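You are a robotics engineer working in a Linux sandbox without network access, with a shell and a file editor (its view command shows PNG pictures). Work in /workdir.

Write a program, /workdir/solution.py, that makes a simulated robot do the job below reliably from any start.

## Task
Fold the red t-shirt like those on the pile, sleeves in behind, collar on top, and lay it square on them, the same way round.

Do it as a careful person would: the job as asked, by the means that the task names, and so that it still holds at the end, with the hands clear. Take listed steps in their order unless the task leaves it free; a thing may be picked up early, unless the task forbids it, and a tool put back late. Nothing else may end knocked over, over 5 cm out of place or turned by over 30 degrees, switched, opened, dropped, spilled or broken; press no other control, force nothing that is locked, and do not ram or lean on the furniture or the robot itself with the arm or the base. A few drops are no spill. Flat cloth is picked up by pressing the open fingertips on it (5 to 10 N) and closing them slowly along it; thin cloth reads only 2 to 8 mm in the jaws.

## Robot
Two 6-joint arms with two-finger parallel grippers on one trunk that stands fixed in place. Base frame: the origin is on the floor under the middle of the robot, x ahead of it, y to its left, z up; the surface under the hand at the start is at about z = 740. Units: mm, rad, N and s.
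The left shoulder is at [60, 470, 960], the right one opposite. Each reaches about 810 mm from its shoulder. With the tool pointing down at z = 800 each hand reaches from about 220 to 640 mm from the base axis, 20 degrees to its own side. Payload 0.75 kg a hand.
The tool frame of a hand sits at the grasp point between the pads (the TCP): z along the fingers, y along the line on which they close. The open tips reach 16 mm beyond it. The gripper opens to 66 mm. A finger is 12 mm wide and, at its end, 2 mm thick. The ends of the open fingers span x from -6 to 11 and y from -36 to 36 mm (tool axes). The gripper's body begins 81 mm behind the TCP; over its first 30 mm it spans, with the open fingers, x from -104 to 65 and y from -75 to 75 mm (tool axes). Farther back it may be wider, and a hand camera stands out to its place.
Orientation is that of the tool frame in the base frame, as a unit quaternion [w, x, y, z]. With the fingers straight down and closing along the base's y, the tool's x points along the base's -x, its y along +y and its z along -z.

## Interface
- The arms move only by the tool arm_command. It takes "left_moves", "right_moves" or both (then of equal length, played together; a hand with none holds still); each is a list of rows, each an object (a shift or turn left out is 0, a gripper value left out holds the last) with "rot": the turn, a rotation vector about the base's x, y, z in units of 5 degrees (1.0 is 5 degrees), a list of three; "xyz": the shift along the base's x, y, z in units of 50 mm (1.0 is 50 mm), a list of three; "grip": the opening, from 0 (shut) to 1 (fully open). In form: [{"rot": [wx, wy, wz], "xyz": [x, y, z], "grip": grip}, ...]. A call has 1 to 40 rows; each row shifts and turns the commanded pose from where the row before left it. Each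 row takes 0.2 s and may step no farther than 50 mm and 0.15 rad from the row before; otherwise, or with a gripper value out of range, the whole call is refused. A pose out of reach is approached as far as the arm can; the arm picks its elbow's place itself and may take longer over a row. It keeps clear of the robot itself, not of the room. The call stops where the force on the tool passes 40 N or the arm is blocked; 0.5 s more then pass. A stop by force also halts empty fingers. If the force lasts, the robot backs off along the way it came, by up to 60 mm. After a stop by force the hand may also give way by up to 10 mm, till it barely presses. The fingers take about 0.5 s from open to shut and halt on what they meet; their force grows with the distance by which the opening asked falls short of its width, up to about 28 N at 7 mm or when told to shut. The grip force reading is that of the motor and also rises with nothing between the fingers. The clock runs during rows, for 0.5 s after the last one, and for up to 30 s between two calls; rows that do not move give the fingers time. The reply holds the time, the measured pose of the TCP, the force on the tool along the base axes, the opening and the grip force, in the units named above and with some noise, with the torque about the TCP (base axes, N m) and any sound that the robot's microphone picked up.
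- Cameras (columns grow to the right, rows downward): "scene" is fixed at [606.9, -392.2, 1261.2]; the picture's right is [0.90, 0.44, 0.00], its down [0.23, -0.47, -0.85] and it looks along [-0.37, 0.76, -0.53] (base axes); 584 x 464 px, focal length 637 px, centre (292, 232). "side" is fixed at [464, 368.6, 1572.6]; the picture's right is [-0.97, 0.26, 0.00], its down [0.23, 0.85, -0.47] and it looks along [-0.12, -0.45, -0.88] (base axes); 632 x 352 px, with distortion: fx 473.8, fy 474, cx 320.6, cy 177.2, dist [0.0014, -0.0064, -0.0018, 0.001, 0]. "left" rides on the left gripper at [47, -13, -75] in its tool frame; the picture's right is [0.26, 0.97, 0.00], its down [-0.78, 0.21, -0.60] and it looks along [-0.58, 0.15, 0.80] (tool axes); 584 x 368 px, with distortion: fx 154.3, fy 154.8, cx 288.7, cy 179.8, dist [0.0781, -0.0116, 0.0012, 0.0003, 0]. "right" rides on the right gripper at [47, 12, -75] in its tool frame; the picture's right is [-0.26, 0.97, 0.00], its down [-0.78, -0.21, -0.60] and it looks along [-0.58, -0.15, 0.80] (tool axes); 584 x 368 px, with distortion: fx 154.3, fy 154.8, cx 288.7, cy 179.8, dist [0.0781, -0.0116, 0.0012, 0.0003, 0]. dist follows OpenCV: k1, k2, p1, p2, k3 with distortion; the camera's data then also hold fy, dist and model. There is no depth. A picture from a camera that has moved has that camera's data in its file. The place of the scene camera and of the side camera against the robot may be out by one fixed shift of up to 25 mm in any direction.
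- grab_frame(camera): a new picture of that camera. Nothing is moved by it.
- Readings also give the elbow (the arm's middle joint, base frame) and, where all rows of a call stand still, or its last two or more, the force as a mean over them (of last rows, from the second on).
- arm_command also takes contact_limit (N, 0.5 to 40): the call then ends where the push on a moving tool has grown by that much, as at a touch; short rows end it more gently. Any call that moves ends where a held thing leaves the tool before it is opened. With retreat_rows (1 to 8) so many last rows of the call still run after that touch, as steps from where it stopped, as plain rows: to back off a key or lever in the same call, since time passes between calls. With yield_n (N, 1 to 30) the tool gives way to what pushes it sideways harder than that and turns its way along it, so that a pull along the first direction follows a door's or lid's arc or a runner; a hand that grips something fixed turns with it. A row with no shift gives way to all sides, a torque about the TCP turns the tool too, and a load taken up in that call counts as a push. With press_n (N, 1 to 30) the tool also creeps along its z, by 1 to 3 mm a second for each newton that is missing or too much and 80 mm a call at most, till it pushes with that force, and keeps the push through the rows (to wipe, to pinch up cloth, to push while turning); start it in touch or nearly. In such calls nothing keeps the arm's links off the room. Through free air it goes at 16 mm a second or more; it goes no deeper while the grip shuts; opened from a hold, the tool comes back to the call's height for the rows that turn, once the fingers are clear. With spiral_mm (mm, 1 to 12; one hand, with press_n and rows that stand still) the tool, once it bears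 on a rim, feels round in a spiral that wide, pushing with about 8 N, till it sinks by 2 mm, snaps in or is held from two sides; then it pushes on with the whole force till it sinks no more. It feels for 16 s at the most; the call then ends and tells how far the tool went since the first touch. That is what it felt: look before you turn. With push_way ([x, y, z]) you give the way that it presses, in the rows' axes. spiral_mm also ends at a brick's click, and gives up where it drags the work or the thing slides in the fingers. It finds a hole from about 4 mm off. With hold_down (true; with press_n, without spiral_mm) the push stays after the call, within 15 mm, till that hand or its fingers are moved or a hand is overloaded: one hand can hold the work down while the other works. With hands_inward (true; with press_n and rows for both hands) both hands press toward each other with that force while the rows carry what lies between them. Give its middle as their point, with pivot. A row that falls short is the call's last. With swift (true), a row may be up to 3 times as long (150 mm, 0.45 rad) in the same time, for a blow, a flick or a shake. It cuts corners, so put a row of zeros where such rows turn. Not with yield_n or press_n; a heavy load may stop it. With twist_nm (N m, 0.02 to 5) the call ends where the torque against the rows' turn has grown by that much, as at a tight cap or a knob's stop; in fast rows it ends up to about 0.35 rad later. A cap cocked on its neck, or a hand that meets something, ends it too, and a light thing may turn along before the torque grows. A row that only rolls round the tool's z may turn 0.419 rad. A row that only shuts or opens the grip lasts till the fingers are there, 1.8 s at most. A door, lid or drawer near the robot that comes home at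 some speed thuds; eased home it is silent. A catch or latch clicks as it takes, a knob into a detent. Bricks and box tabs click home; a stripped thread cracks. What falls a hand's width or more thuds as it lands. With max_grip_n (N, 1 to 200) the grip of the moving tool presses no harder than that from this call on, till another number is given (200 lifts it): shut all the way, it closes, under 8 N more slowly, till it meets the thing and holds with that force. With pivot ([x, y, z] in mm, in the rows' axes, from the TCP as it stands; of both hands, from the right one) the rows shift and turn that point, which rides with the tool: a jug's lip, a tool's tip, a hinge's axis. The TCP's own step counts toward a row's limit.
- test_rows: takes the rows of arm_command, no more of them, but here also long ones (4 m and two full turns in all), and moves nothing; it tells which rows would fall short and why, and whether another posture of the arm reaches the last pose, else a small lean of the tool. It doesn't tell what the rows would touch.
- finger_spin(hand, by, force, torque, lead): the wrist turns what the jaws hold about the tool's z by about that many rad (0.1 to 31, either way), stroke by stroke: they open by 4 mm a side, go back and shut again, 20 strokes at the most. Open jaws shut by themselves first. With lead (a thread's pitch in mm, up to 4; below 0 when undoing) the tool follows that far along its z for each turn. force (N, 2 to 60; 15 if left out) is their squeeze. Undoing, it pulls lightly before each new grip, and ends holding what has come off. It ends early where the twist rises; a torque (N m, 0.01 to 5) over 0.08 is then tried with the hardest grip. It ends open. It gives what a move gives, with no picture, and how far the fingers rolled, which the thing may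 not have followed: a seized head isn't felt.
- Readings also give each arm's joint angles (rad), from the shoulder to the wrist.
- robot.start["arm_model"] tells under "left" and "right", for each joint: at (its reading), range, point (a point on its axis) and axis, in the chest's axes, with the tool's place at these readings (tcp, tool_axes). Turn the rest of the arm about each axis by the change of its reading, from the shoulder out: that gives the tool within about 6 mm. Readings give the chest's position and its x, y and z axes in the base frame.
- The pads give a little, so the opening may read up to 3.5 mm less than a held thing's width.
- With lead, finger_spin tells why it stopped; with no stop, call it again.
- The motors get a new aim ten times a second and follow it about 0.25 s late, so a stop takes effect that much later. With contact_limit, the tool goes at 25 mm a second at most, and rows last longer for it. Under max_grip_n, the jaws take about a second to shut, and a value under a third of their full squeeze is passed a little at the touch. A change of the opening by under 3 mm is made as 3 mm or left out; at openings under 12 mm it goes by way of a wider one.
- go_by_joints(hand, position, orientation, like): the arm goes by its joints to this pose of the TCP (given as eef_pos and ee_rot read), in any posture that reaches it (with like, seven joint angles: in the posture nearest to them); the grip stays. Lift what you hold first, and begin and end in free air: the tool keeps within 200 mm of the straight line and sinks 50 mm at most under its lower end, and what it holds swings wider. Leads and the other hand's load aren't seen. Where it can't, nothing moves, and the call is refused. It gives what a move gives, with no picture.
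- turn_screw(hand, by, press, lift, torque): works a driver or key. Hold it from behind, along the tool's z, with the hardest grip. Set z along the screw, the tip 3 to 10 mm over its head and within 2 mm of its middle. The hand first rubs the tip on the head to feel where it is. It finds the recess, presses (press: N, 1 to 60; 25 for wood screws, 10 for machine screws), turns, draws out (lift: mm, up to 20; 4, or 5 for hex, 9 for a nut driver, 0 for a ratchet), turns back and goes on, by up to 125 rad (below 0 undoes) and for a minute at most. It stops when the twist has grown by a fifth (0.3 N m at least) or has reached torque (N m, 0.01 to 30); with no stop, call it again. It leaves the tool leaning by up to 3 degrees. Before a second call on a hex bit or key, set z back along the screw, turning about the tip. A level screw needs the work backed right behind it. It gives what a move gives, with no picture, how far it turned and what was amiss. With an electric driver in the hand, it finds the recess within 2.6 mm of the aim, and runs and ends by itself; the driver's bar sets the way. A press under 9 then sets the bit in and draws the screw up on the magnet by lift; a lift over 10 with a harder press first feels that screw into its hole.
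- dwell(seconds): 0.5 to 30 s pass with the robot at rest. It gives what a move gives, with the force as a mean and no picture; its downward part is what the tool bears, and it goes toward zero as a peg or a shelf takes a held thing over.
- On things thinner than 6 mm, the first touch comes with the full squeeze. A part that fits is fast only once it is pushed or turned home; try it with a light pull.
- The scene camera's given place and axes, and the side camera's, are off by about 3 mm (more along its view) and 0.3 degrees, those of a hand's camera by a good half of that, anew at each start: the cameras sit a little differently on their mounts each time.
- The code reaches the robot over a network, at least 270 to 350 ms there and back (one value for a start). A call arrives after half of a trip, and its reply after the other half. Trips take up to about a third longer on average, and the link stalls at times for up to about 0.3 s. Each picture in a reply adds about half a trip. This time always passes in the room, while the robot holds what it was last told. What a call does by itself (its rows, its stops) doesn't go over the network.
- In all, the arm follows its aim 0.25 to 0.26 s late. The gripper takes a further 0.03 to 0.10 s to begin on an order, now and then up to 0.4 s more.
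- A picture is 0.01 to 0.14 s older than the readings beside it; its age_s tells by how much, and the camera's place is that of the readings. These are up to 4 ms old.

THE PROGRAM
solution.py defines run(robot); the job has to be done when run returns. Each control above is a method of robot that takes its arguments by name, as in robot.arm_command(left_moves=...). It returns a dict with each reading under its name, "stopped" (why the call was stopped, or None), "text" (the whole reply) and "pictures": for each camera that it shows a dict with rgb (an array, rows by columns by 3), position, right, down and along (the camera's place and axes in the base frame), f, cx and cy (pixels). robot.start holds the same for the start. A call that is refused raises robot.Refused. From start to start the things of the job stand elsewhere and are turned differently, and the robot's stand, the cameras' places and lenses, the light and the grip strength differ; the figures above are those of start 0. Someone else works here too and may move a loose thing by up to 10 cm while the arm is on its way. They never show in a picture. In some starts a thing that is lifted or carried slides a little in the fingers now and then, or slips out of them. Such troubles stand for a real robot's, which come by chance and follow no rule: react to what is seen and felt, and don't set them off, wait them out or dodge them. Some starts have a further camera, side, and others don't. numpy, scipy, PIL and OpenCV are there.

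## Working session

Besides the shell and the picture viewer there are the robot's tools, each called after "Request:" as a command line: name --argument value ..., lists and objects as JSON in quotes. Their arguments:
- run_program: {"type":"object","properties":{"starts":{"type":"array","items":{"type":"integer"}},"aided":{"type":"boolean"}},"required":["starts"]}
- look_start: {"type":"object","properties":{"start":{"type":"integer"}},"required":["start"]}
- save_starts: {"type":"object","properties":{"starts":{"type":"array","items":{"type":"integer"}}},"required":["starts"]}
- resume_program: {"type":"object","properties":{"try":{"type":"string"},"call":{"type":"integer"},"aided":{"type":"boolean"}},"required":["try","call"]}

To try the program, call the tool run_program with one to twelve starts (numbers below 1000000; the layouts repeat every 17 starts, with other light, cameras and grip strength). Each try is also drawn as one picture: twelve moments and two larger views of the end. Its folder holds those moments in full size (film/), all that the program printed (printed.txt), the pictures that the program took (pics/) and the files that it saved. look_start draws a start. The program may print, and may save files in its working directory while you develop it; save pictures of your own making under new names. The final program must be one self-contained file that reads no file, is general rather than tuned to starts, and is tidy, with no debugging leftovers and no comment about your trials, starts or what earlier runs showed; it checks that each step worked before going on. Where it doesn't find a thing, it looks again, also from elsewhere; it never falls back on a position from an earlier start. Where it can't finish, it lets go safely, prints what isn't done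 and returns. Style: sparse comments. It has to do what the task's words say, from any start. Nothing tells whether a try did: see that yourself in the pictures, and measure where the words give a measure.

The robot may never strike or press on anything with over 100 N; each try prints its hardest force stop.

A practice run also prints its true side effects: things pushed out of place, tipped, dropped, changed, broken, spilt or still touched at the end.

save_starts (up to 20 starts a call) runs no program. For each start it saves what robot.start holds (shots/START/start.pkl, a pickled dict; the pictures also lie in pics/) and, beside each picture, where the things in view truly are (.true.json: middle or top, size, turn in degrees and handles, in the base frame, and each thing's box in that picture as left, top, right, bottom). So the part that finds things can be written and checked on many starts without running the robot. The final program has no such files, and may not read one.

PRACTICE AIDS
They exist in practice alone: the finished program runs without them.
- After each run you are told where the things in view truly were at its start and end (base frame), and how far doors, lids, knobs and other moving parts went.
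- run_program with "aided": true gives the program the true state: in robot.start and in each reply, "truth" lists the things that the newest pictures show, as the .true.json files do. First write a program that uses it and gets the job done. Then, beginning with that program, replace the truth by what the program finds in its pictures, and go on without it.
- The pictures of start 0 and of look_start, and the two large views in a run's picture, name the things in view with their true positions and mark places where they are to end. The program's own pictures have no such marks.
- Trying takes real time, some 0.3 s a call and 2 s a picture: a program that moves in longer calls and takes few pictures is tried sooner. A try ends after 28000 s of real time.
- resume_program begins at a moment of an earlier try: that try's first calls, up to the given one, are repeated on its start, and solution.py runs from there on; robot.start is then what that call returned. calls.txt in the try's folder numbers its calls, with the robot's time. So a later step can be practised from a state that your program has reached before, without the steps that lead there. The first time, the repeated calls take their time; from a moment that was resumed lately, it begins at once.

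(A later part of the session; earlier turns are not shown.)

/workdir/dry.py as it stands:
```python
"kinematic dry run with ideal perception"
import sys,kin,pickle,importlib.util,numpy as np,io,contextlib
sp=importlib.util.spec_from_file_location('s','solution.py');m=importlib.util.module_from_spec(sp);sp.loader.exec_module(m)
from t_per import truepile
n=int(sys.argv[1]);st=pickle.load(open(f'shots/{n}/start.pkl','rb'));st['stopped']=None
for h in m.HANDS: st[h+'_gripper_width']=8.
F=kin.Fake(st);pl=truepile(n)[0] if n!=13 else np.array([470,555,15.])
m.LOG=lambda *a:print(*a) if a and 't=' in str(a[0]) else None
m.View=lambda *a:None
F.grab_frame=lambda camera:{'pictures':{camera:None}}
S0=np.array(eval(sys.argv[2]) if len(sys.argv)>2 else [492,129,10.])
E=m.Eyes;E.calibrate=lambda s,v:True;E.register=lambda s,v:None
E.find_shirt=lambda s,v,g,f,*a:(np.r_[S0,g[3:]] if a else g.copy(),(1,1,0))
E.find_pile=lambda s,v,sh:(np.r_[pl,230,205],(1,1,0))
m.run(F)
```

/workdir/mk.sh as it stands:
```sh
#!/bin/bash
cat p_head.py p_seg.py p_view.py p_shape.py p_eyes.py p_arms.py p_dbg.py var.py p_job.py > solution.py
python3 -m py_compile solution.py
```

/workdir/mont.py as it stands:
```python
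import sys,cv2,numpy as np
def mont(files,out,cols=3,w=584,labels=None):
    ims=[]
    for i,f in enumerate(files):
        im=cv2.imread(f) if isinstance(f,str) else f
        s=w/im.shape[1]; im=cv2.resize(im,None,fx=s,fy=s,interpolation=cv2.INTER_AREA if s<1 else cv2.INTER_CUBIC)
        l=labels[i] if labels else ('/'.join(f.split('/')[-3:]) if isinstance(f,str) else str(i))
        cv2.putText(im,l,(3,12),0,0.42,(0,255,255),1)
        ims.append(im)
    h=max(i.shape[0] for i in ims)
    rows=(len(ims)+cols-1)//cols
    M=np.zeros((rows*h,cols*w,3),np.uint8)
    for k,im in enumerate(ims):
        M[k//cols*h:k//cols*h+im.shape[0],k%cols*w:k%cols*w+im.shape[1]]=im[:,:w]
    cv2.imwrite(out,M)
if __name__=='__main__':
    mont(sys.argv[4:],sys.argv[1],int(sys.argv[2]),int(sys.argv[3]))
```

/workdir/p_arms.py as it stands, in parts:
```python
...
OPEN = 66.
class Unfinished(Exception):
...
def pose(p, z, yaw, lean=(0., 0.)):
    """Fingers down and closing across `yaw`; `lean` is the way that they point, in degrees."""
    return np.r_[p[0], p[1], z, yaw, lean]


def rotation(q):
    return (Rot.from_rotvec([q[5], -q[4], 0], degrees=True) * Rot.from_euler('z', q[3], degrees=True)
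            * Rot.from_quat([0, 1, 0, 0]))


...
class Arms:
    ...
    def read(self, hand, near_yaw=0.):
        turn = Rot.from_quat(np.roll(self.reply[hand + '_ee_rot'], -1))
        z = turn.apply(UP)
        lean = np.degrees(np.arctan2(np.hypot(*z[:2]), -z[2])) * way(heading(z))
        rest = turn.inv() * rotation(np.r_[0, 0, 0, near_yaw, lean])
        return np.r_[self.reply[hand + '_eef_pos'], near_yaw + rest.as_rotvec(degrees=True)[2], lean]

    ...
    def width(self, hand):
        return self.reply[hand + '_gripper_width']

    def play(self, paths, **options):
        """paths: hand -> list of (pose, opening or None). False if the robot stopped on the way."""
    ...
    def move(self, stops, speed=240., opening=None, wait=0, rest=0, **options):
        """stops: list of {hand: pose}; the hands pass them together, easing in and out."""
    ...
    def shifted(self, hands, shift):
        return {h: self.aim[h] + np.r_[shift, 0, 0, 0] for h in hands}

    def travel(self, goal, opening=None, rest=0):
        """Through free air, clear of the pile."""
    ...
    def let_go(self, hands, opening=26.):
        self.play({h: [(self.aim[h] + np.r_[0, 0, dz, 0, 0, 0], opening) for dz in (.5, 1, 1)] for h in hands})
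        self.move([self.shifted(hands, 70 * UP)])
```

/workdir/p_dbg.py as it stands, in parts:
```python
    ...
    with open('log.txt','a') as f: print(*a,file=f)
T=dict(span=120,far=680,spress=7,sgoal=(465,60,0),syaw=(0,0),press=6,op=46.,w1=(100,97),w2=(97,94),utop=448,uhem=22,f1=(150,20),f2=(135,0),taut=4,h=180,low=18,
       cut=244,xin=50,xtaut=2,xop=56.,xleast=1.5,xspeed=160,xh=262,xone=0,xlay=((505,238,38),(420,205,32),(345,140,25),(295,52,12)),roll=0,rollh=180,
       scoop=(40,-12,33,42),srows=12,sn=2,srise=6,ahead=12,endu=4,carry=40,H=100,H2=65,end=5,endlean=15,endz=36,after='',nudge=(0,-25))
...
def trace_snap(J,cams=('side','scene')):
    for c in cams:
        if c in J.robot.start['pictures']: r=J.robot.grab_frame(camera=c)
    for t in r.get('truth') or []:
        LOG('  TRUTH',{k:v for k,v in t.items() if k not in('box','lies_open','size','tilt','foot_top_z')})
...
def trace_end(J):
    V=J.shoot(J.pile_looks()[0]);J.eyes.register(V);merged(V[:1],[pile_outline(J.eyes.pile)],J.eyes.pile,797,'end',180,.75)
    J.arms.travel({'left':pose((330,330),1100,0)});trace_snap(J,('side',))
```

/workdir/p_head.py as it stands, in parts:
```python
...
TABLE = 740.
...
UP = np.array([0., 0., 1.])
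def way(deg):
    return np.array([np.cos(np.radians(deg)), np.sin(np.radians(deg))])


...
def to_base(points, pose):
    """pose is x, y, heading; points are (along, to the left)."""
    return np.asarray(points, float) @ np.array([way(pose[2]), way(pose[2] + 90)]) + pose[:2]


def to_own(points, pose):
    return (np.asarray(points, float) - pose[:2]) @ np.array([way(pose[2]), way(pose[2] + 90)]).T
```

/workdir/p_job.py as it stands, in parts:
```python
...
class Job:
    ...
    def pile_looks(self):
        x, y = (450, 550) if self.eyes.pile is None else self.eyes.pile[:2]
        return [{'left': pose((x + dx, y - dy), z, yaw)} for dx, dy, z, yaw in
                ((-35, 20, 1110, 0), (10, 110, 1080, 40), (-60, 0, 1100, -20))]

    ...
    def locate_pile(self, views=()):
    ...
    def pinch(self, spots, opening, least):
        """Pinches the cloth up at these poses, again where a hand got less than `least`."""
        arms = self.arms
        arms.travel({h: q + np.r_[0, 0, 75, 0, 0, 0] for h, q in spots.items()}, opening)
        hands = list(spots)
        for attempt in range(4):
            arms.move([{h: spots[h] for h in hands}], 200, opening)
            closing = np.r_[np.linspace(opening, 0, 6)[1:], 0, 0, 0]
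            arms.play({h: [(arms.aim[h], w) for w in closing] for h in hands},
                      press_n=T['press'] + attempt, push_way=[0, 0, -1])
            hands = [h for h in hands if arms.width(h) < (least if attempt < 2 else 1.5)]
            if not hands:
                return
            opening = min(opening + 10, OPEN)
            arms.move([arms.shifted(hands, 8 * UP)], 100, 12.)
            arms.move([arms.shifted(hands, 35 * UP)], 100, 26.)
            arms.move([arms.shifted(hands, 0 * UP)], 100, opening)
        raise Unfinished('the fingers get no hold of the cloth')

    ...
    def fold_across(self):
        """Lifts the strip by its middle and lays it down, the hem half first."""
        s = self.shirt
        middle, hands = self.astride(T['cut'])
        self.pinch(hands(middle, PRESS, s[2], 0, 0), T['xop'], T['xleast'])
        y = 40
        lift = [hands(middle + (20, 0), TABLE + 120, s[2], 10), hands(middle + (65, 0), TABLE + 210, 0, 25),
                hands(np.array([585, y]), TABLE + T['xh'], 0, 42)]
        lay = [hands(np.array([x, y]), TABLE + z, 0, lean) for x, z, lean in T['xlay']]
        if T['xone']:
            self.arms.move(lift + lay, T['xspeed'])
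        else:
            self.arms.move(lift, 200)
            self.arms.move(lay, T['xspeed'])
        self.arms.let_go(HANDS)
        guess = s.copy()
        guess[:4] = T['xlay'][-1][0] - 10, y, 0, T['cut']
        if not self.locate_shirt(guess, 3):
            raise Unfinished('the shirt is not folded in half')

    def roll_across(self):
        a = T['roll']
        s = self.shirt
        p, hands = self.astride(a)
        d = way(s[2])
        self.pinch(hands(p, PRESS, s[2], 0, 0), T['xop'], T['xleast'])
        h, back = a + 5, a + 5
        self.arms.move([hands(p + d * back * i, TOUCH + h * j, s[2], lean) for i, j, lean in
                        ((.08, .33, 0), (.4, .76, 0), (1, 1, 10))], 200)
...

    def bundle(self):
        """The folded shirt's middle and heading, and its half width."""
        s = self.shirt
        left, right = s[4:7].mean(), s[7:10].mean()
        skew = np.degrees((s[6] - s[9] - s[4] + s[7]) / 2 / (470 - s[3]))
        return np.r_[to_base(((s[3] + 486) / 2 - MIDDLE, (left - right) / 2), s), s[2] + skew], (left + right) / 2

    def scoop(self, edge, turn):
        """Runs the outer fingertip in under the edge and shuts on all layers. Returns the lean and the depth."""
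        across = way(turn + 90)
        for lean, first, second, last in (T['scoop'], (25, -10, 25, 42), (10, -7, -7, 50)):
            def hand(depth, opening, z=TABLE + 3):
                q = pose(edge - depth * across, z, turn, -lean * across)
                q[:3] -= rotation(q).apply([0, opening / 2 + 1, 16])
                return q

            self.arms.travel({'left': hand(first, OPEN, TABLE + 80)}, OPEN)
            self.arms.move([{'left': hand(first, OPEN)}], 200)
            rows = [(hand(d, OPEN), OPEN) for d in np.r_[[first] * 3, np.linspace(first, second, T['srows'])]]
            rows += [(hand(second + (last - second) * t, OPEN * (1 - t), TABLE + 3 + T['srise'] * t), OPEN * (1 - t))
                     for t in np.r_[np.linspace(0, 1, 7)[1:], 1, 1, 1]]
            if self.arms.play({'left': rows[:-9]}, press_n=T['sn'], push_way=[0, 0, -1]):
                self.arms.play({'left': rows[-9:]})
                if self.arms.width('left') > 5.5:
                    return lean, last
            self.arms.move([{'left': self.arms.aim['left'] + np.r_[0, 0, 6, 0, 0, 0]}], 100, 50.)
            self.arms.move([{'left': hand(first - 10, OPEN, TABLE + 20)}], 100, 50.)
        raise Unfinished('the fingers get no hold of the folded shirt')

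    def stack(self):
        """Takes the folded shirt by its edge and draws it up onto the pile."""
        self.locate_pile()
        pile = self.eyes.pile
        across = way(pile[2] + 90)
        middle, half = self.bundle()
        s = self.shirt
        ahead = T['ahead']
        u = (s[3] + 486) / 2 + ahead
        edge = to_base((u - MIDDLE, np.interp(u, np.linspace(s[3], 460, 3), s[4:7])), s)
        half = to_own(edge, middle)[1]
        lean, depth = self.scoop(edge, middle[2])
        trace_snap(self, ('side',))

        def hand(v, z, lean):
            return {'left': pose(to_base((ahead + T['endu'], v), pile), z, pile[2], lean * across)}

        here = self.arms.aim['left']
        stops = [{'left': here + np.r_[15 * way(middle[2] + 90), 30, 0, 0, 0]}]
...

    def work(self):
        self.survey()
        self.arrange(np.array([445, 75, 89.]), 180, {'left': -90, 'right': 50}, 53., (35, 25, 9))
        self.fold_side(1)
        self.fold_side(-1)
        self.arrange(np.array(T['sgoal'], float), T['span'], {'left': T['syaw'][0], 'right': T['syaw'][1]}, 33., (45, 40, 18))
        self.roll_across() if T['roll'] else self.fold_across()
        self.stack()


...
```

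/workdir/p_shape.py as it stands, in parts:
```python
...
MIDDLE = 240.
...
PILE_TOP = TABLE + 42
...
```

View /workdir/v/a.png

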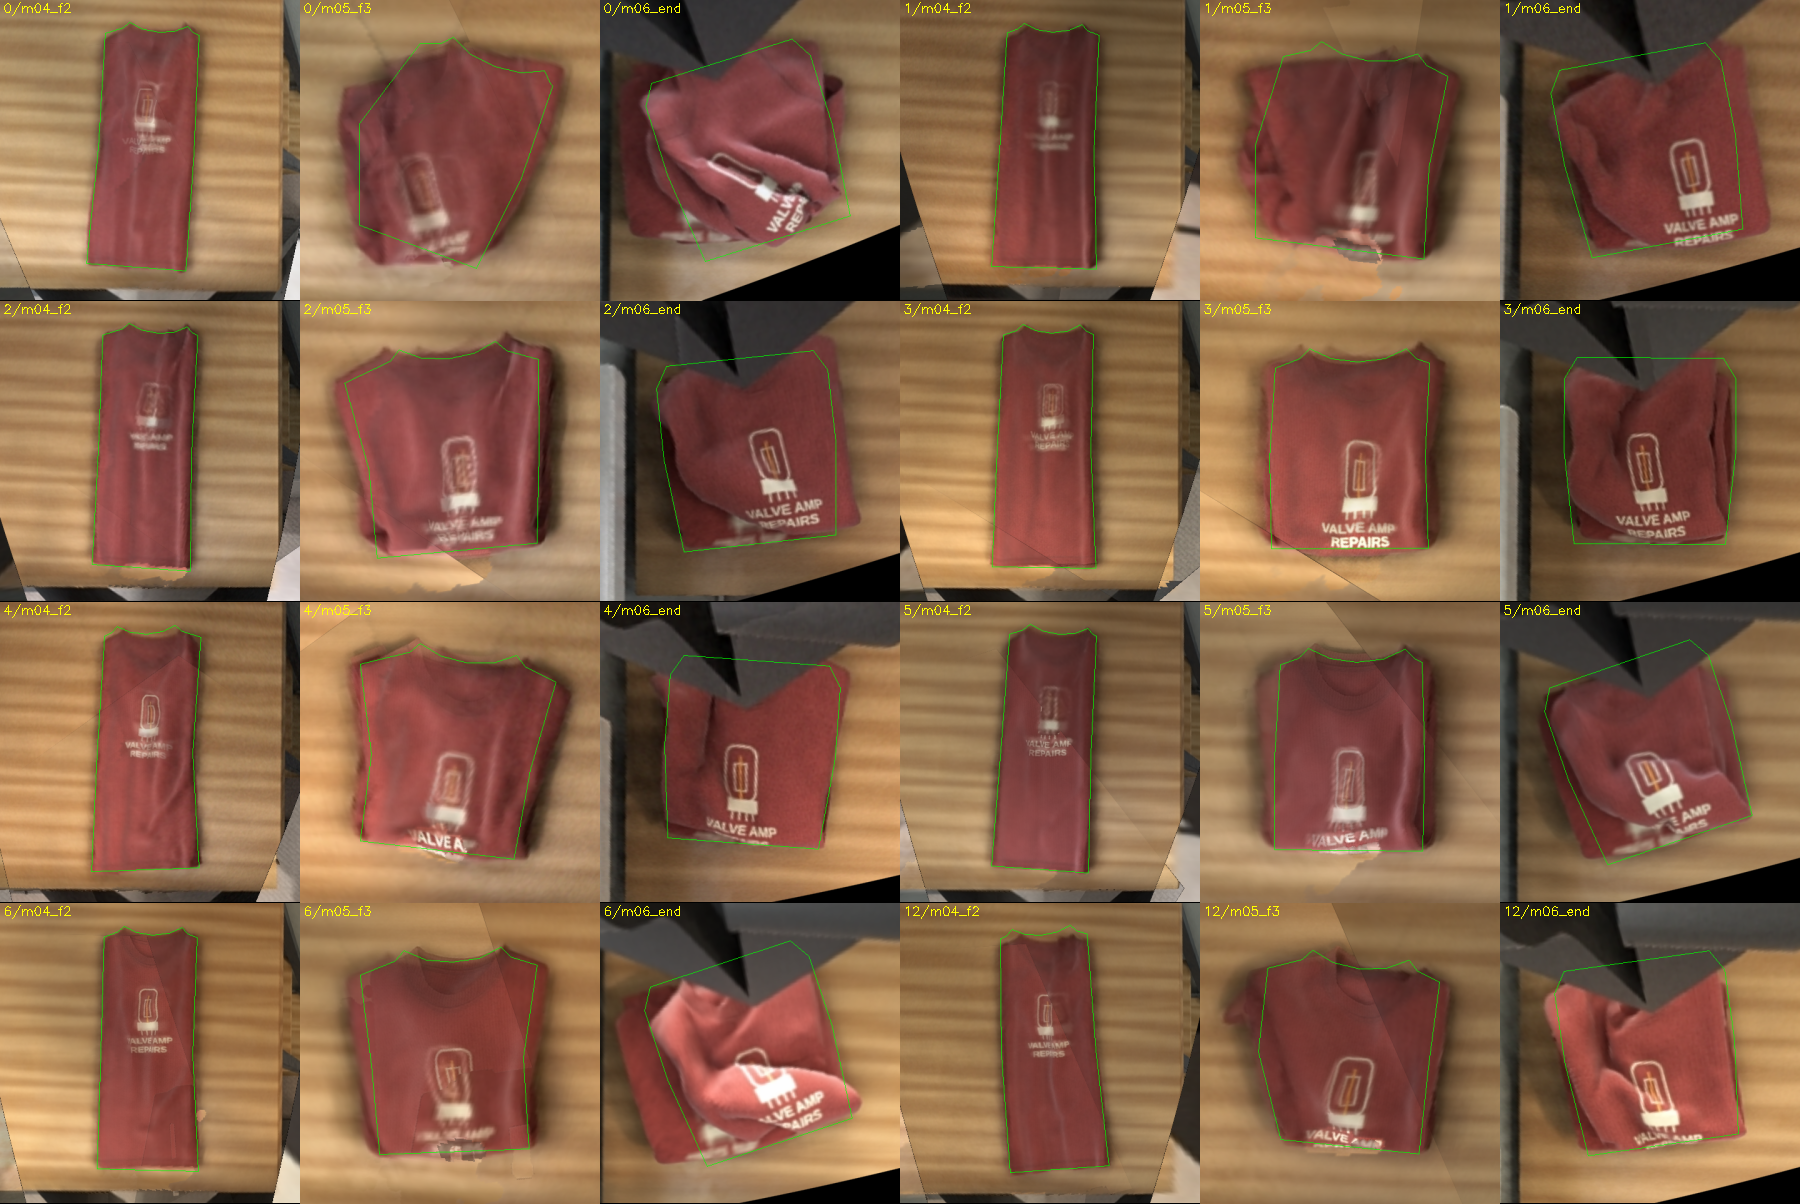

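```bash
cd /workdir && grep -h LAYOUT runs/010_start*/log.txt | cut -c1-10,11-200 | sed 's/{.*}//' ; python3 - <<'E'
import glob,cv2,numpy as np
from mont import mont
fs=[]
for s in (3,4):
    P=sorted(glob.glob(f'runs/010_start{s}/pics/*_side.png'));print(P[-7:])
    fs+=P[7:11] if len(P)>10 else []
mont(fs,'v/a.png',2,800)
E
```

```text
LAYOUT 0  cams ['scene', 'right', 'left', 'side']
LAYOUT 1  cams ['scene', 'right', 'left', 'side']
LAYOUT 11  cams ['scene', 'right', 'left', 'side']
LAYOUT 12  cams ['scene', 'right', 'left', 'side']
LAYOUT 2  cams ['scene', 'right', 'left', 'side']
LAYOUT 3  cams ['scene', 'right', 'left', 'side']
LAYOUT 4  cams ['scene', 'right', 'left', 'side']
LAYOUT 5  cams ['scene', 'right', 'left', 'side']
LAYOUT 6  cams ['scene', 'right', 'left', 'side']
LAYOUT 7  cams ['scene', 'right', 'left', 'side']
LAYOUT 8  cams ['scene', 'right', 'left', 'side']
LAYOUT 9  cams ['scene', 'right', 'left', 'side']
['runs/010_start3/pics/068_side.png', 'runs/010_start3/pics/083_side.png', 'runs/010_start3/pics/092_side.png', 'runs/010_start3/pics/094_side.png', 'runs/010_start3/pics/097_side.png', 'runs/010_start3/pics/105_side.png', 'runs/010_start3/pics/115_side.png']
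['runs/010_start4/pics/053_side.png', 'runs/010_start4/pics/065_side.png', 'runs/010_start4/pics/081_side.png', 'runs/010_start4/pics/096_side.png', 'runs/010_start4/pics/098_side.png', 'runs/010_start4/pics/101_side.png', 'runs/010_start4/pics/108_side.png']
```

View /workdir/v/a.png

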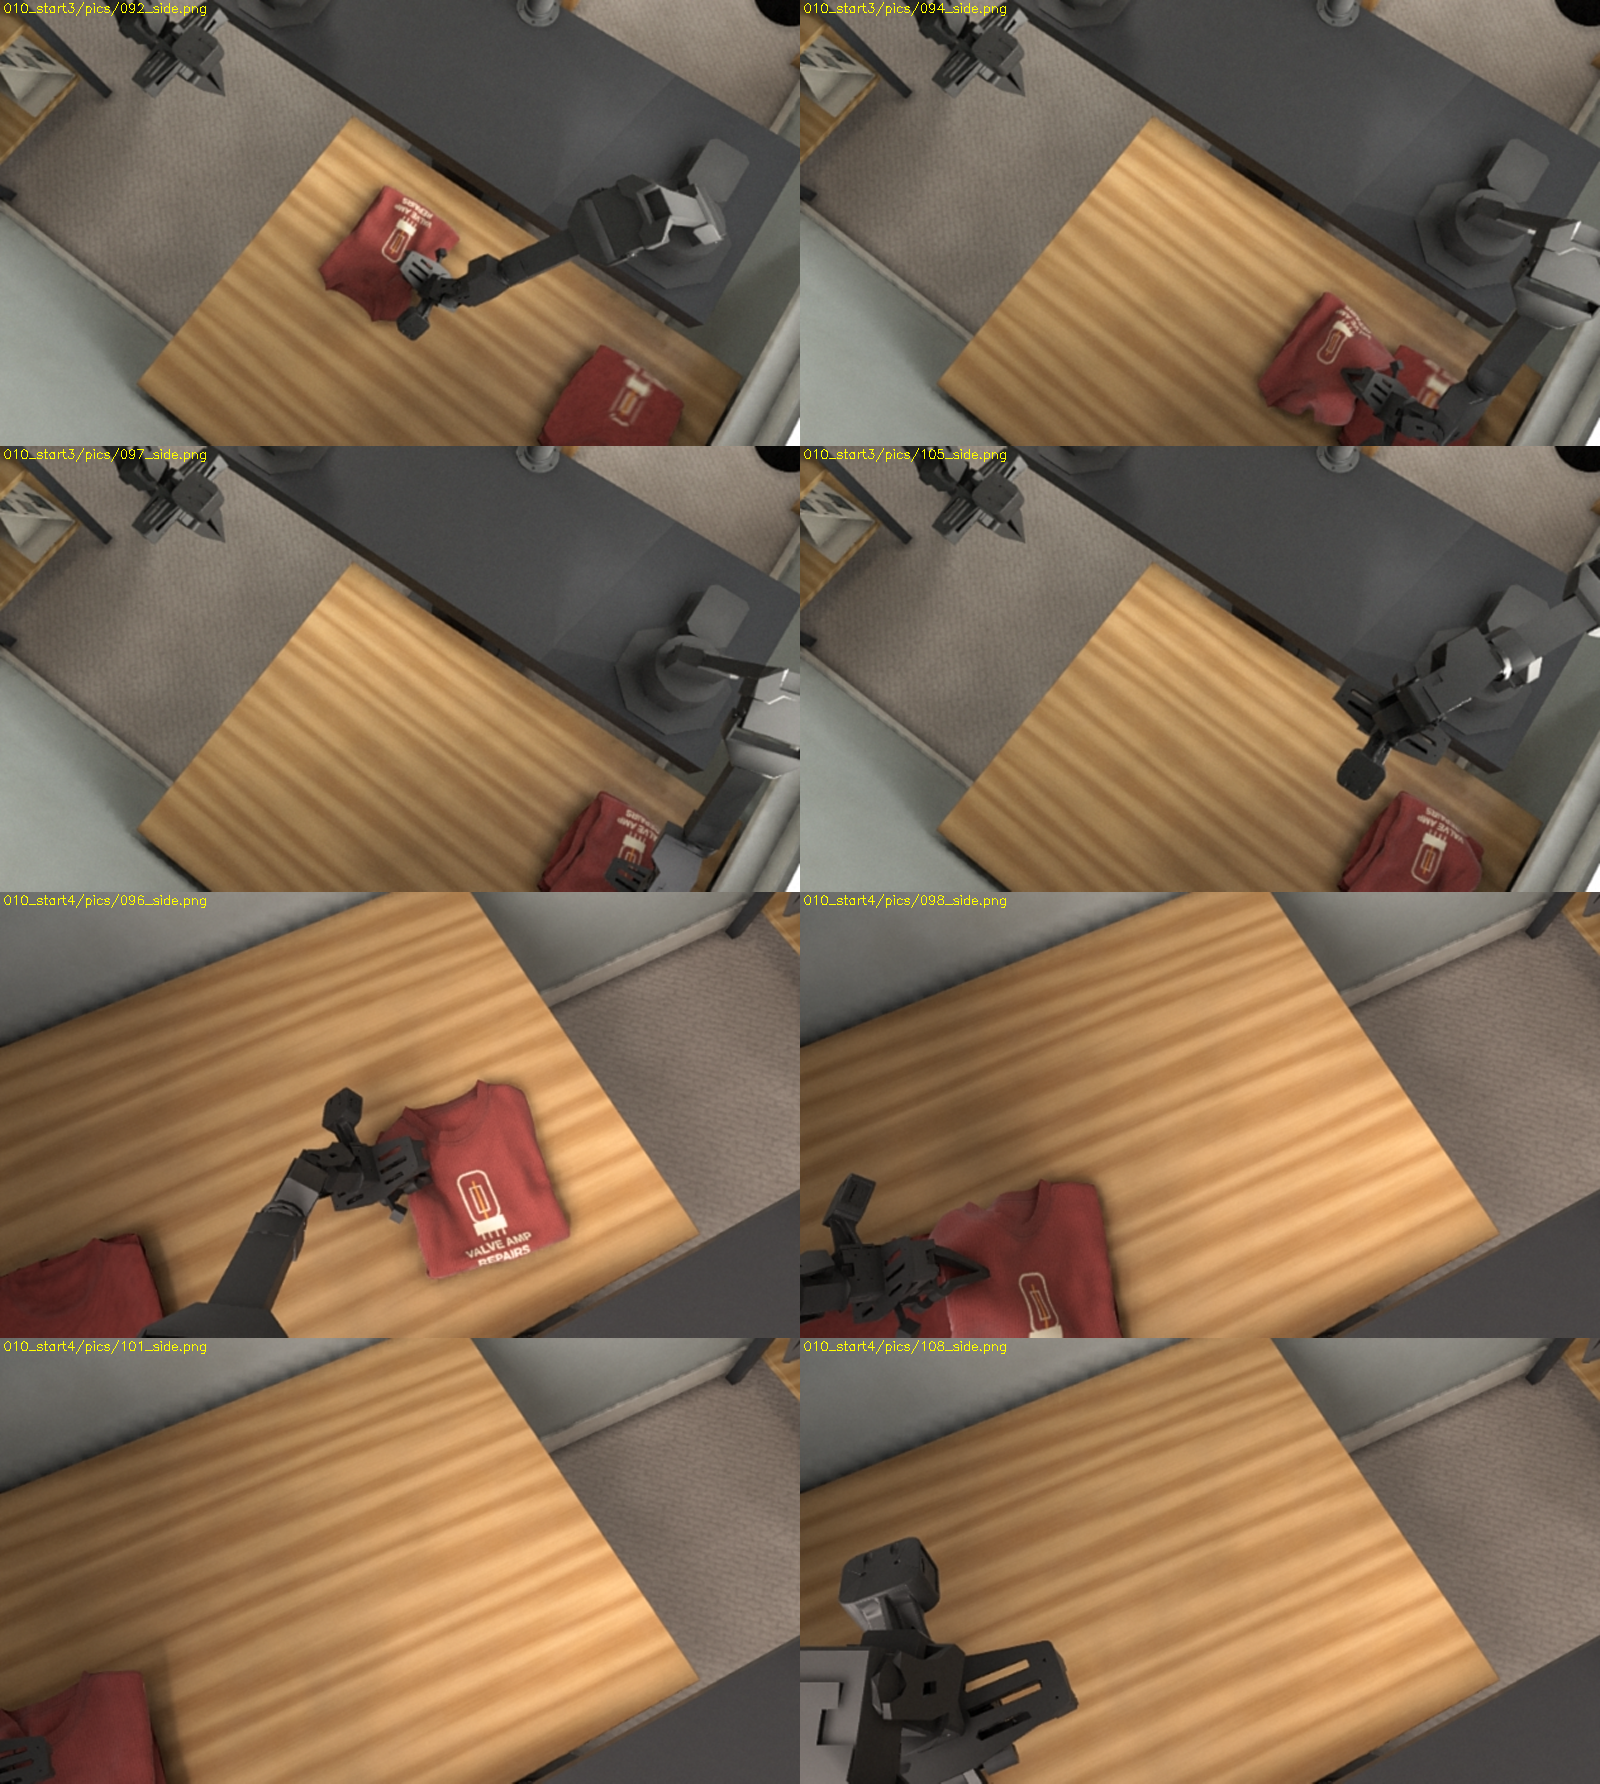

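```bash
cd /workdir && for s in 0 1 2 3 4 5 6 12; do echo "== $s"; awk '/SHIRT look 2/{n++} n>=2' runs/010_start$s/log.txt | grep -E "pinch|fold_across" | cut -c1-200 | sed 's/real=[0-9]*//' | tail -n +2; done
```

```text
== 0
  pinch        t=108.9   | l [470.2 108.7 759. ] e[-0.1  1.6  9. ] Fz 7.1 w 55.8 0.3 | r [463.7  18.7 769.9] e[-0.3  2.3 19.9] Fz 11.8 w 55.8 0.0
  pinch        t=117.5   | l [471.1 107.5 758.6] e[0.8 0.4 8.6] Fz 8.2 w 7.3 17.8 | r [461.4  19.9 767.2] e[-2.6  3.5 17.2] Fz 9.2 w 4.0 5.9
  fold_across  t=120.6   | l [584.2  91.9 998.3] e[-0.8  4.4 -3.7] Fz -0.8 w 6.6 16.2 | r [583.   -5.3 978.7] e[ -2.    2.2 -23.3] Fz 1.1 w 3.6 4.3
  fold_across  t=124.2   | l [296.1  89.  799.5] e[1.1 1.5 7.5] Fz 1.5 w 6.6 15.4 | r [296.7  -7.4 805.8] e[ 1.7  0.1 13.8] Fz 1.6 w 3.3 4.6
== 1
  pinch        t=101.7   | l [458.1  98.9 756.2] e[-1.4  4.4  6.2] Fz 2.2 w 56.0 0.1 | r [455.8  19.4 758.2] e[-2.2 -7.2  8.2] Fz 6.6 w 56.0 0.1
  pinch        t=105.5   | l [459.5  97.4 750.6] e[-0.   2.9  0.6] Fz 8.4 w 3.2 33.5 | r [457.6  21.7 757.8] e[-0.4 -4.9  7.8] Fz 8.1 w 5.6 20.5
  fold_across  t=108.8   | l [581.1  76.3 987.9] e[ -3.9   0.4 -14.1] Fz -1.5 w 3.2 32.8 | r [578.1   2.8 970.9] e[ -6.9  -1.3 -31.1] Fz -1.3 w 4.8 33.1
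  fold_across  t=112.4   | l [295.5  77.3 791.4] e[ 0.5  1.4 -0.6] Fz 0.8 w 3.2 33.2 | r [295.5  -1.5 796.6] e[ 0.5 -5.6  4.6] Fz 1.2 w 4.8 33.0
== 2
  pinch        t=108.5   | l [462.4 113.  759.7] e[-1.1  1.9  9.7] Fz 3.3 w 56.3 0.1 | r [454.7   7.6 762.1] e[-2.2 -0.7 12.1] Fz 10.4 w 56.0 0.4
  pinch        t=120.2   | l [463.5 111.7 758.3] e[0.  0.6 8.3] Fz 8.5 w 5.3 33.2 | r [453.4   8.8 760.8] e[-3.5  0.5 10.8] Fz 7.5 w 7.0 15.8
  fold_across  t=123.2   | l [579.9  98.5 997.6] e[-5.1 -1.  -4.4] Fz -1.4 w 5.0 33.5 | r [577.8 -13.9 971.3] e[ -7.2   5.6 -30.7] Fz -1.8 w 6.4 13.7
  fold_across  t=126.9   | l [296.   98.5 800.3] e[ 1.  -1.   8.3] Fz 1.9 w 5.0 32.7 | r [293.7 -19.6 800.2] e[-1.3 -0.1  8.2] Fz 1.0 w 6.2 12.8
== 3
  pinch        t=118.5   | l [465.2 103.6 759. ] e[ 0.6 -0.5  9. ] Fz 4.1 w 55.9 0.1 | r [462.8  13.9 760.4] e[-0.8 -3.6 10.4] Fz 7.3 w 56.2 0.1
  pinch        t=131.3   | l [466.9 102.9 758.3] e[ 2.3 -1.2  8.3] Fz 8.9 w 6.5 15.9 | r [463.2  16.1 760. ] e[-0.4 -1.4 10. ] Fz 8.9 w 6.8 19.9
  fold_across  t=135.6   | l [298.   85.5 799.5] e[3.  0.2 7.5] Fz 1.8 w 6.1 14.7 | r [294.7  -9.3 796.1] e[-0.3 -4.   4.1] Fz 1.5 w 6.5 18.4
== 4
  pinch        t=103.0   | l [466.7 113.3 762.2] e[ 0.4  1.3 12.2] Fz 4.3 w 55.8 0.1 | r [472.3  18.4 761.5] e[ 3.2 -1.8 11.5] Fz 9.0 w 56.2 0.2
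  pinch        t=111.5   | l [467.8 111.9 760.8] e[ 1.5 -0.1 10.8] Fz 9.2 w 6.8 12.6 | r [470.1  21.1 760.9] e[ 1.   0.9 10.9] Fz 7.3 w 6.1 15.2
  fold_across  t=114.3   | l [ 584.2   84.6 1000.1] e[-0.8  2.6 -1.9] Fz -1.1 w 6.5 11.1 | r [585.6  -1.6 972.4] e[  0.6   0.4 -29.6] Fz 0.7 w 4.7 32.9
  fold_across  t=118.0   | l [298.3  83.2 802.2] e[ 3.3  1.2 10.2] Fz 2.1 w 6.1 10.5 | r [297.1  -4.2 798.5] e[ 2.1 -2.2  6.5] Fz 1.8 w 4.7 33.6
== 5
  pinch        t=115.5   | l [472.9 108.3 757.2] e[1.4 0.7 7.2] Fz 2.9 w 56.2 0.1 | r [464.8  20.5 759. ] e[-0.7 -3.5  9. ] Fz 6.6 w 56.2 0.2
  pinch        t=124.5   | l [473.7 105.7 755.5] e[ 2.2 -1.9  5.5] Fz 8.3 w 5.1 33.4 | r [464.4  22.7 758.8] e[-1.1 -1.3  8.8] Fz 8.2 w 6.6 16.3
  fold_across  t=127.4   | l [582.6  83.1 994.5] e[-2.4 -0.8 -7.5] Fz -1.0 w 5.0 33.1 | r [580.6  -1.8 973.8] e[ -4.4   2.1 -28.2] Fz 1.1 w 6.1 14.3
  fold_across  t=131.0   | l [296.7  82.4 797.3] e[ 1.7 -1.5  5.3] Fz 2.2 w 5.0 33.6 | r [294.3  -7.1 798.8] e[-0.7 -3.2  6.8] Fz 1.4 w 6.1 14.0
== 6
  pinch        t=102.3   | l [463.8  97.1 755.6] e[-3.3  0.7  5.6] Fz 3.4 w 56.0 0.0 | r [468.1  17.4 762.3] e[ 2.9 -5.  12.3] Fz 13.1 w 56.0 0.0
  pinch        t=111.5   | l [466.1  95.4 754.6] e[-1.  -1.   4.6] Fz 8.0 w 5.9 16.3 | r [467.4  18.1 761. ] e[ 2.2 -4.3 11. ] Fz 8.7 w 5.6 32.8
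  fold_across  t=114.3   | l [577.5  81.2 988.1] e[ -7.5  -2.8 -13.9] Fz -1.6 w 5.2 33.1 | r [581.6  -1.8 971.2] e[ -3.4   2.2 -30.8] Fz 1.2 w 5.6 33.3
  fold_across  t=118.1   | l [291.9  81.  797.3] e[-3.1 -3.   5.3] Fz 1.1 w 5.2 32.8 | r [297.2  -9.8 799.4] e[ 2.2 -5.8  7.4] Fz 1.3 w 5.2 33.3
== 12
  pinch        t=110.7   | l [473.  106.5 762. ] e[-1.   2.1 12. ] Fz 1.1 w 44.1 0.0 | r [475.7  11.9 757.7] e[-4.5 -5.1  7.7] Fz 1.8 w 43.8 0.0
  pinch        t=119.0   | l [474.3 104.1 756.7] e[ 0.3 -0.3  6.7] Fz 8.2 w 2.1 13.2 | r [477.9  13.8 754.8] e[-2.3 -3.2  4.8] Fz 8.0 w 8.4 8.0
  fold_across  t=121.9   | l [581.8  87.3 986.1] e[ -3.2   1.5 -15.9] Fz -1.4 w 2.1 13.5 | r [579.   -4.7 968.9] e[ -6.    1.1 -33.1] Fz 0.3 w 7.8 5.4
  fold_across  t=125.5   | l [295.9  85.  795.8] e[ 0.9 -0.8  3.8] Fz 2.5 w 2.1 14.3 | r [293.2  -9.8 795.7] e[-1.8 -4.   3.7] Fz 1.1 w 7.2 4.6
```

```bash
cd /workdir && cp p_job.py old_job_010.py && python3 - <<'E'
import re
s=open('p_job.py').read()
# drop roll_across
a=s.index('    def roll_across');b=s.index('    def bundle')
s=s[:a]+s[b:]
s=s.replace("self.roll_across() if T['roll'] else self.fold_across()","self.fold_across()")
s=s.replace("""                ((-35, 20, 1110, 0), (10, 110, 1080, 40), (-60, 0, 1100, -20))]""","""                ((-20, 0, 1110, -90), (0, 20, 1120, 0), (10, 110, 1080, 40))]""")
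s=s.replace("""        if T['xone']:
            self.arms.move(lift + lay, T['xspeed'])
        else:
            self.arms.move(lift, 200)
            self.arms.move(lay, T['xspeed'])
""","""        for stop in lift:
            stop['right'][2] += T['xff']
        self.arms.move(lift + lay, T['xspeed'])
""")
s=s.replace("""            closing = np.r_[np.linspace(opening, 0, 6)[1:], 0, 0, 0]
            arms.play({h: [(arms.aim[h], w) for w in closing] for h in hands},
                      press_n=T['press'] + attempt, push_way=[0, 0, -1])
""","""            for closing in (np.r_[np.linspace(opening, 0, 6)[1:], 0], [0, 0]):
                if arms.play({h: [(arms.aim[h], w) for w in closing] for h in hands},
                             press_n=T['press'] + attempt, push_way=[0, 0, -1]):
                    break
""")
a=s.index('    def scoop');b=s.index('    def work')
s=s[:a]+'''    def scoop(self, edge, turn):
        """Runs the outer fingertip in under the edge and shuts on all layers. Returns the lean and the depth."""
        across = way(turn + 90)
        for lean, first, second, last, rise in (T['scoop'], (40, -14, 20, 42, 12), (25, -10, 25, 42, 6)):
            def hand(depth, opening, z=TABLE + 3):
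                q = pose(edge - depth * across, z, turn, -lean * across)
                q[:3] -= rotation(q).apply([0, opening / 2 + 1, 16])
                return q

            self.arms.travel({'left': hand(first, OPEN, TABLE + 80)}, OPEN)
            self.arms.move([{'left': hand(first, OPEN)}], 200)
            rows = [(hand(d, OPEN), OPEN) for d in np.r_[[first] * 3, np.arange(first, second + 1, 4.)]]
            if self.arms.play({'left': rows}, press_n=T['sn'], push_way=[0, 0, -1]):
                self.arms.play({'left': [(hand(second + (last - second) * t, OPEN * (1 - t), TABLE + 3 + rise * t), OPEN * (1 - t))
                                         for t in np.r_[np.linspace(0, 1, 8)[1:], 1]]})
                if self.arms.width('left') > 5.5:
                    return lean, last
            self.arms.move([{'left': self.arms.aim['left'] + np.r_[0, 0, 6, 0, 0, 0]}], 100, 50.)
            self.arms.move([{'left': hand(first - 10, OPEN, TABLE + 20)}], 100, 50.)
        raise Unfinished('the fingers get no hold of the folded shirt')

    def stack(self):
        """Takes the folded shirt by its edge and draws it up onto the pile."""
        self.locate_pile()
        pile = self.eyes.pile
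        across = way(pile[2] + 90)
        middle, half = self.bundle()
        s = self.shirt
        ahead = T['ahead']
        u = (s[3] + 486) / 2 + ahead
        edge = to_base((u - MIDDLE, np.interp(u, np.linspace(s[3], 460, 3), s[4:7])), s)
        half = to_own(edge, middle)[1]
        lean, depth = self.scoop(edge, middle[2])
        trace_snap(self, ('side',))

        def hand(v, z, lean=-max(lean, T['carry'])):
            tip = to_base((ahead + T['endu'], v), pile)
            lean = max(lean, -np.degrees(np.arcsin(np.clip((self.eyes.table[3] - 95 - tip[1]) / 216, -1, 1))))
            q = pose(tip, PILE_TOP + z, pile[2], lean * across)
            q[:3] -= rotation(q).apply([0, 0, 16])
            return {'left': q}

        here = self.arms.aim['left']
        stops = [{'left': here + np.r_[15 * way(middle[2] + 90), 25, 0, 0, 0]}]
        if to_own(here[:2], pile)[1] < -320:
            stops.append(hand(-270, 10))
        self.arms.move(stops + [hand(*p) for p in T['up']], 150)
        trace_snap(self)
        end = half - depth + T['end']
        self.arms.move([hand(end + v, z) for v, z in T['down']], T['dspeed'], rest=1)
        trace_snap(self)
        if T['wipe']:
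            q = self.arms.aim['left']
            self.arms.play({'left': [(q + np.r_[v * across, z, 0, 0, 0], w) for v, z, w in
                                     ((4, 1, 16), (10, 2, 28), (16, 5, 40), (20, 12, 44), (26, 22, 44), (34, 34, 44), (40, 50, 44), (40, 75, 44))]})
        else:
            self.arms.let_go(['left'], 33.)
        trace_end(self)
        down = dict(push_way=[0, 0, -1])
        at_pile = lambda u, v, z, lean=0: {'left': pose(to_base((u, v), pile), z, pile[2], lean * across)}
        if T['after'] == 'spread':
            self.arms.travel(at_pile(0, 45, PILE_TOP + 90), 4.)
            self.arms.move([at_pile(0, 45, PILE_TOP + 30)], 150)
            self.arms.play({'left': [(self.arms.aim['left'], w) for w in (4, 4, 4, 16, 28, 40, 52, 64, 66)]}, press_n=3, **down)
            self.arms.move([self.arms.shifted(['left'], 70 * UP)])
            trace_end(self)
        if T['after'] == 'back':
            self.arms.travel(at_pile(0, -20, PILE_TOP + 90), OPEN)
            self.arms.move([at_pile(0, -20, PILE_TOP + 38)], 150)
            self.arms.move([at_pile(0, -45, PILE_TOP + 36)], 60)
            self.arms.move([self.arms.shifted(['left'], 70 * UP)])
            trace_end(self)

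'''+s[b:]
open('p_job.py','w').write(s)
d=open('p_dbg.py').read()
a=d.index("       cut=244");b=d.index("T0=time")
d=d[:a]+"""       cut=244,xin=48,xtaut=2,xop=60.,xleast=4.3,xspeed=240,xh=262,xff=0,xlay=((505,238,38),(420,205,32),(345,140,25),(295,52,12)),
       scoop=(55,-12,30,52,22),sn=2,ahead=0,endu=4,carry=40,end=5,after='',wipe=1,dspeed=130,
       up=((-200,50),(-150,95),(-100,110)),down=((-110,105),(-60,85),(-27,55),(-7,30),(0,18)))
"""+d[b:]
d=d.replace("w1=(100,97),w2=(97,94)","w1=(102,99),w2=(99,96)")
open('p_dbg.py','w').write(d)
E
cat > var.py <<'E'


SB=dict(scoop=(25,-10,25,42,6));SC=dict(scoop=(45,-12,15,42,14));SD=dict(scoop=(55,-12,45,68,25))
P2=dict(up=((-200,70),(-160,125),(-100,150)),down=((-110,140),(-60,110),(-27,70),(-7,35),(0,18)))
P3=dict(up=((-220,80),(-170,180),(-100,190)),down=((-135,150),(-85,120),(-40,80),(-12,40),(0,18)))
FA=dict(dspeed=260)
VAR={0:dict(after='spread'),1:dict(P2,after='back',end=20,xff=18),2:dict(P3,after='spread'),3:dict(P2,**FA,after='back',end=20,xff=18),
     4:dict(SB,after='spread'),5:dict(SB,**P2,wipe=0,after='spread',xff=18),6:dict(SC,**FA,after='back',end=20),7:dict(SC,**P2,after='spread',xff=18),
     8:dict(SD,after='back',end=20),9:dict(SD,**P2,**FA,after='spread',xff=18),11:dict(SC,**P3,**FA,after='back',end=20),12:dict(FA,wipe=0,ahead=-10,after='spread',xff=18)}


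E
./mk.sh && for s in 0 1 2 3 4 5 6 7 8 9 11 12; do python3 dry.py $s 2>&1 | grep -E '!!!!|Error|error' | head -5; done; python3 dry.py 0 | tail -32 | cut -c1-170
```

```text
TypeError: 'NoneType' object is not subscriptable
TypeError: 'NoneType' object is not subscriptable
TypeError: 'NoneType' object is not subscriptable
TypeError: 'NoneType' object is not subscriptable
TypeError: 'NoneType' object is not subscriptable
TypeError: 'NoneType' object is not subscriptable
TypeError: 'NoneType' object is not subscriptable
TypeError: 'NoneType' object is not subscriptable
TypeError: 'NoneType' object is not subscriptable
TypeError: 'NoneType' object is not subscriptable
TypeError: 'NoneType' object is not subscriptable
TypeError: 'NoneType' object is not subscriptable
  shoot        t=78.4 real=1  | l [ 430.  420. 1130.] e[0. 0. 0.] Fz 0.0 w 8.0 0.1 | r [ 400. -250. 1130.] e[0. 0. 0.] Fz 1.3 w 8.0 0.1
   [left] rows 26 ikerr 0.0 dq 0.15 clear 121 reach 511 q4 0.38..0.44 q5 0.95..1.76 q6 -1.54..1.89 
   [right] rows 26 ikerr 0.0 dq 0.16 clear 121 reach 575 q4 0.26..0.40 q5 1.06..1.57 q6 -1.12..2.36 
  pinch        t=84.5 real=1  | l [473.2 111.8 825. ] e[-0. -0.  0.] Fz 0.0 w 8.0 0.1 | r [465.   10.5 825. ] e[ 0. -0.  0.] Fz 1.3 w 8.0 0.1
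   [left] rows 4 ikerr 0.0 dq 0.06 clear 46 reach 509 q4 0.40..0.45 q5 0.81..0.93 q6 1.80..1.87 
   [right] rows 4 ikerr 0.0 dq 0.05 clear 46 reach 573 q4 0.27..0.29 q5 0.92..1.04 q6 2.30..2.34 
  pinch        t=86.1 real=1  | l [473.2 111.8 750. ] e[-0. -0.  0.] Fz 0.0 w 8.0 0.1 | r [465.   10.5 750. ] e[ 0. -0.  0.] Fz 1.3 w 8.0 0.1
   [left] rows 6 ikerr 0.0 dq 0.00 clear 46 reach 508 q4 0.45..0.45 q5 0.81..0.81 q6 1.80..1.80 
   [right] rows 6 ikerr 0.0 dq 0.00 clear 46 reach 572 q4 0.29..0.29 q5 0.92..0.92 q6 2.30..2.30 
  pinch        t=88.2 real=1  | l [473.2 111.8 750. ] e[-0. -0.  0.] Fz 0.0 w 8.0 0.1 | r [465.   10.5 750. ] e[ 0. -0.  0.] Fz 1.3 w 8.0 0.1
   [left] rows 17 ikerr 0.0 dq 0.21 clear 23 reach 530 q4 -0.41..0.44 q5 0.24..0.81 q6 1.81..2.90 
   [right] rows 17 ikerr 0.0 dq 0.27 clear 23 reach 587 q4 -0.43..0.27 q5 0.39..1.00 q6 2.31..2.96 
  fold_across  t=92.4 real=1  | l [295.   92.8 792. ] e[ 0. -0.  0.] Fz 0.0 w 8.0 0.1 | r [295.  -12.8 792. ] e[0. 0. 0.] Fz 1.3 w 8.0 0.1
   [left] rows 3 ikerr 0.0 dq 0.00 clear 23 reach 363 q4 0.08..0.08 q5 0.25..0.25 q6 2.50..2.50 
   [right] rows 3 ikerr 0.0 dq 0.00 clear 23 reach 432 q4 -0.05..-0.05 q5 0.40..0.40 q6 2.72..2.72 
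  let_go       t=93.9 real=1  | l [295.   92.8 793. ] e[ 0. -0.  0.] Fz 0.0 w 8.0 0.1 | r [295.  -12.8 793. ] e[0. 0. 0.] Fz 1.3 w 8.0 0.1
   [left] rows 4 ikerr 0.0 dq 0.08 clear 23 reach 372 q4 0.05..0.08 q5 0.27..0.46 q6 2.51..2.54 
   [right] rows 4 ikerr 0.0 dq 0.07 clear 23 reach 440 q4 -0.05..-0.04 q5 0.42..0.58 q6 2.70..2.72 
  let_go       t=95.5 real=1  | l [295.   92.8 863. ] e[ 0. -0.  0.] Fz 0.0 w 8.0 0.1 | r [295.  -12.8 863. ] e[0. 0. 0.] Fz 1.3 w 8.0 0.1
   [left] rows 29 ikerr 0.0 dq 0.21 clear 54 reach 511 q4 0.06..0.44 q5 0.46..1.78 q6 -1.58..2.48 
   [right] rows 29 ikerr 0.0 dq 0.19 clear 54 reach 507 q4 -0.03..0.40 q5 0.58..1.58 q6 -1.15..2.65 
  shoot        t=102.2 real=1  | l [ 430.  420. 1130.] e[0. 0. 0.] Fz 0.0 w 8.0 0.1 | r [ 400. -250. 1130.] e[0. 0. 0.] Fz 1.3 w 8.0 0.1
   [left] rows 10 ikerr 0.0 dq 0.11 clear 128 reach 524 q4 -0.00..0.42 q5 1.77..1.81 q6 -1.77..-1.59 
  shoot        t=105.0 real=1  | l [ 443.  547. 1110.] e[0. 0. 0.] Fz 0.0 w 8.0 0.1
   [left] rows 16 ikerr 0.0 dq 0.16 clear 100 reach 520 q4 0.02..1.42 q5 0.85..1.76 q6 -1.73..-0.65 
  scoop        t=109.1 real=1  | l [410.  145.9 857. ] e[ 0. -0. -0.] Fz 0.0 w 8.0 0.1
   [left] rows 4 ikerr 0.0 dq 0.10 clear 23 reach 391 q4 1.44..1.58 q5 0.84..0.85 q6 -0.92..-0.70 
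  scoop        t=110.7 real=1  | l [410.  145.9 780. ] e[ 0. -0. -0.] Fz 0.0 w 8.0 0.1
   [left] rows 14 ikerr 0.0 dq 0.01 clear 23 reach 409 q4 1.58..1.62 q5 0.79..0.84 q6 -0.92..-0.85 
  scoop        t=114.4 real=1  | l [410.  105.9 780. ] e[ 0. -0. -0.] Fz 0.0 w 8.0 0.1
   [left] rows 8 ikerr 0.0 dq 0.01 clear 18 reach 412 q4 1.62..1.63 q5 0.79..0.79 q6 -0.86..-0.85 
  scoop        t=116.8 real=1  | l [410.  100.9 775. ] e[0. 0. 0.] Fz 0.0 w 8.0 0.1Traceback (most recent call last):
  File "/workdir/dry.py", line 15, in <module>
    m.run(F)
    ~~~~~^^^
  File "/workdir/solution.py", line 798, in run
    job.work()
    ~~~~~~~~^^
  File "/workdir/solution.py", line 791, in work
    self.stack()
    ~~~~~~~~~~^^
  File "/workdir/solution.py", line 756, in stack
    stops.append(hand(-270, 10))
                 ~~~~^^^^^^^^^^
  File "/workdir/solution.py", line 748, in hand
    lean = max(lean, -np.degrees(np.arcsin(np.clip((self.eyes.table[3] - 95 - tip[1]) / 216, -1, 1))))
                                                    ~~~~~~~~~~~~~~~^^^
TypeError: 'NoneType' object is not subscriptable
```

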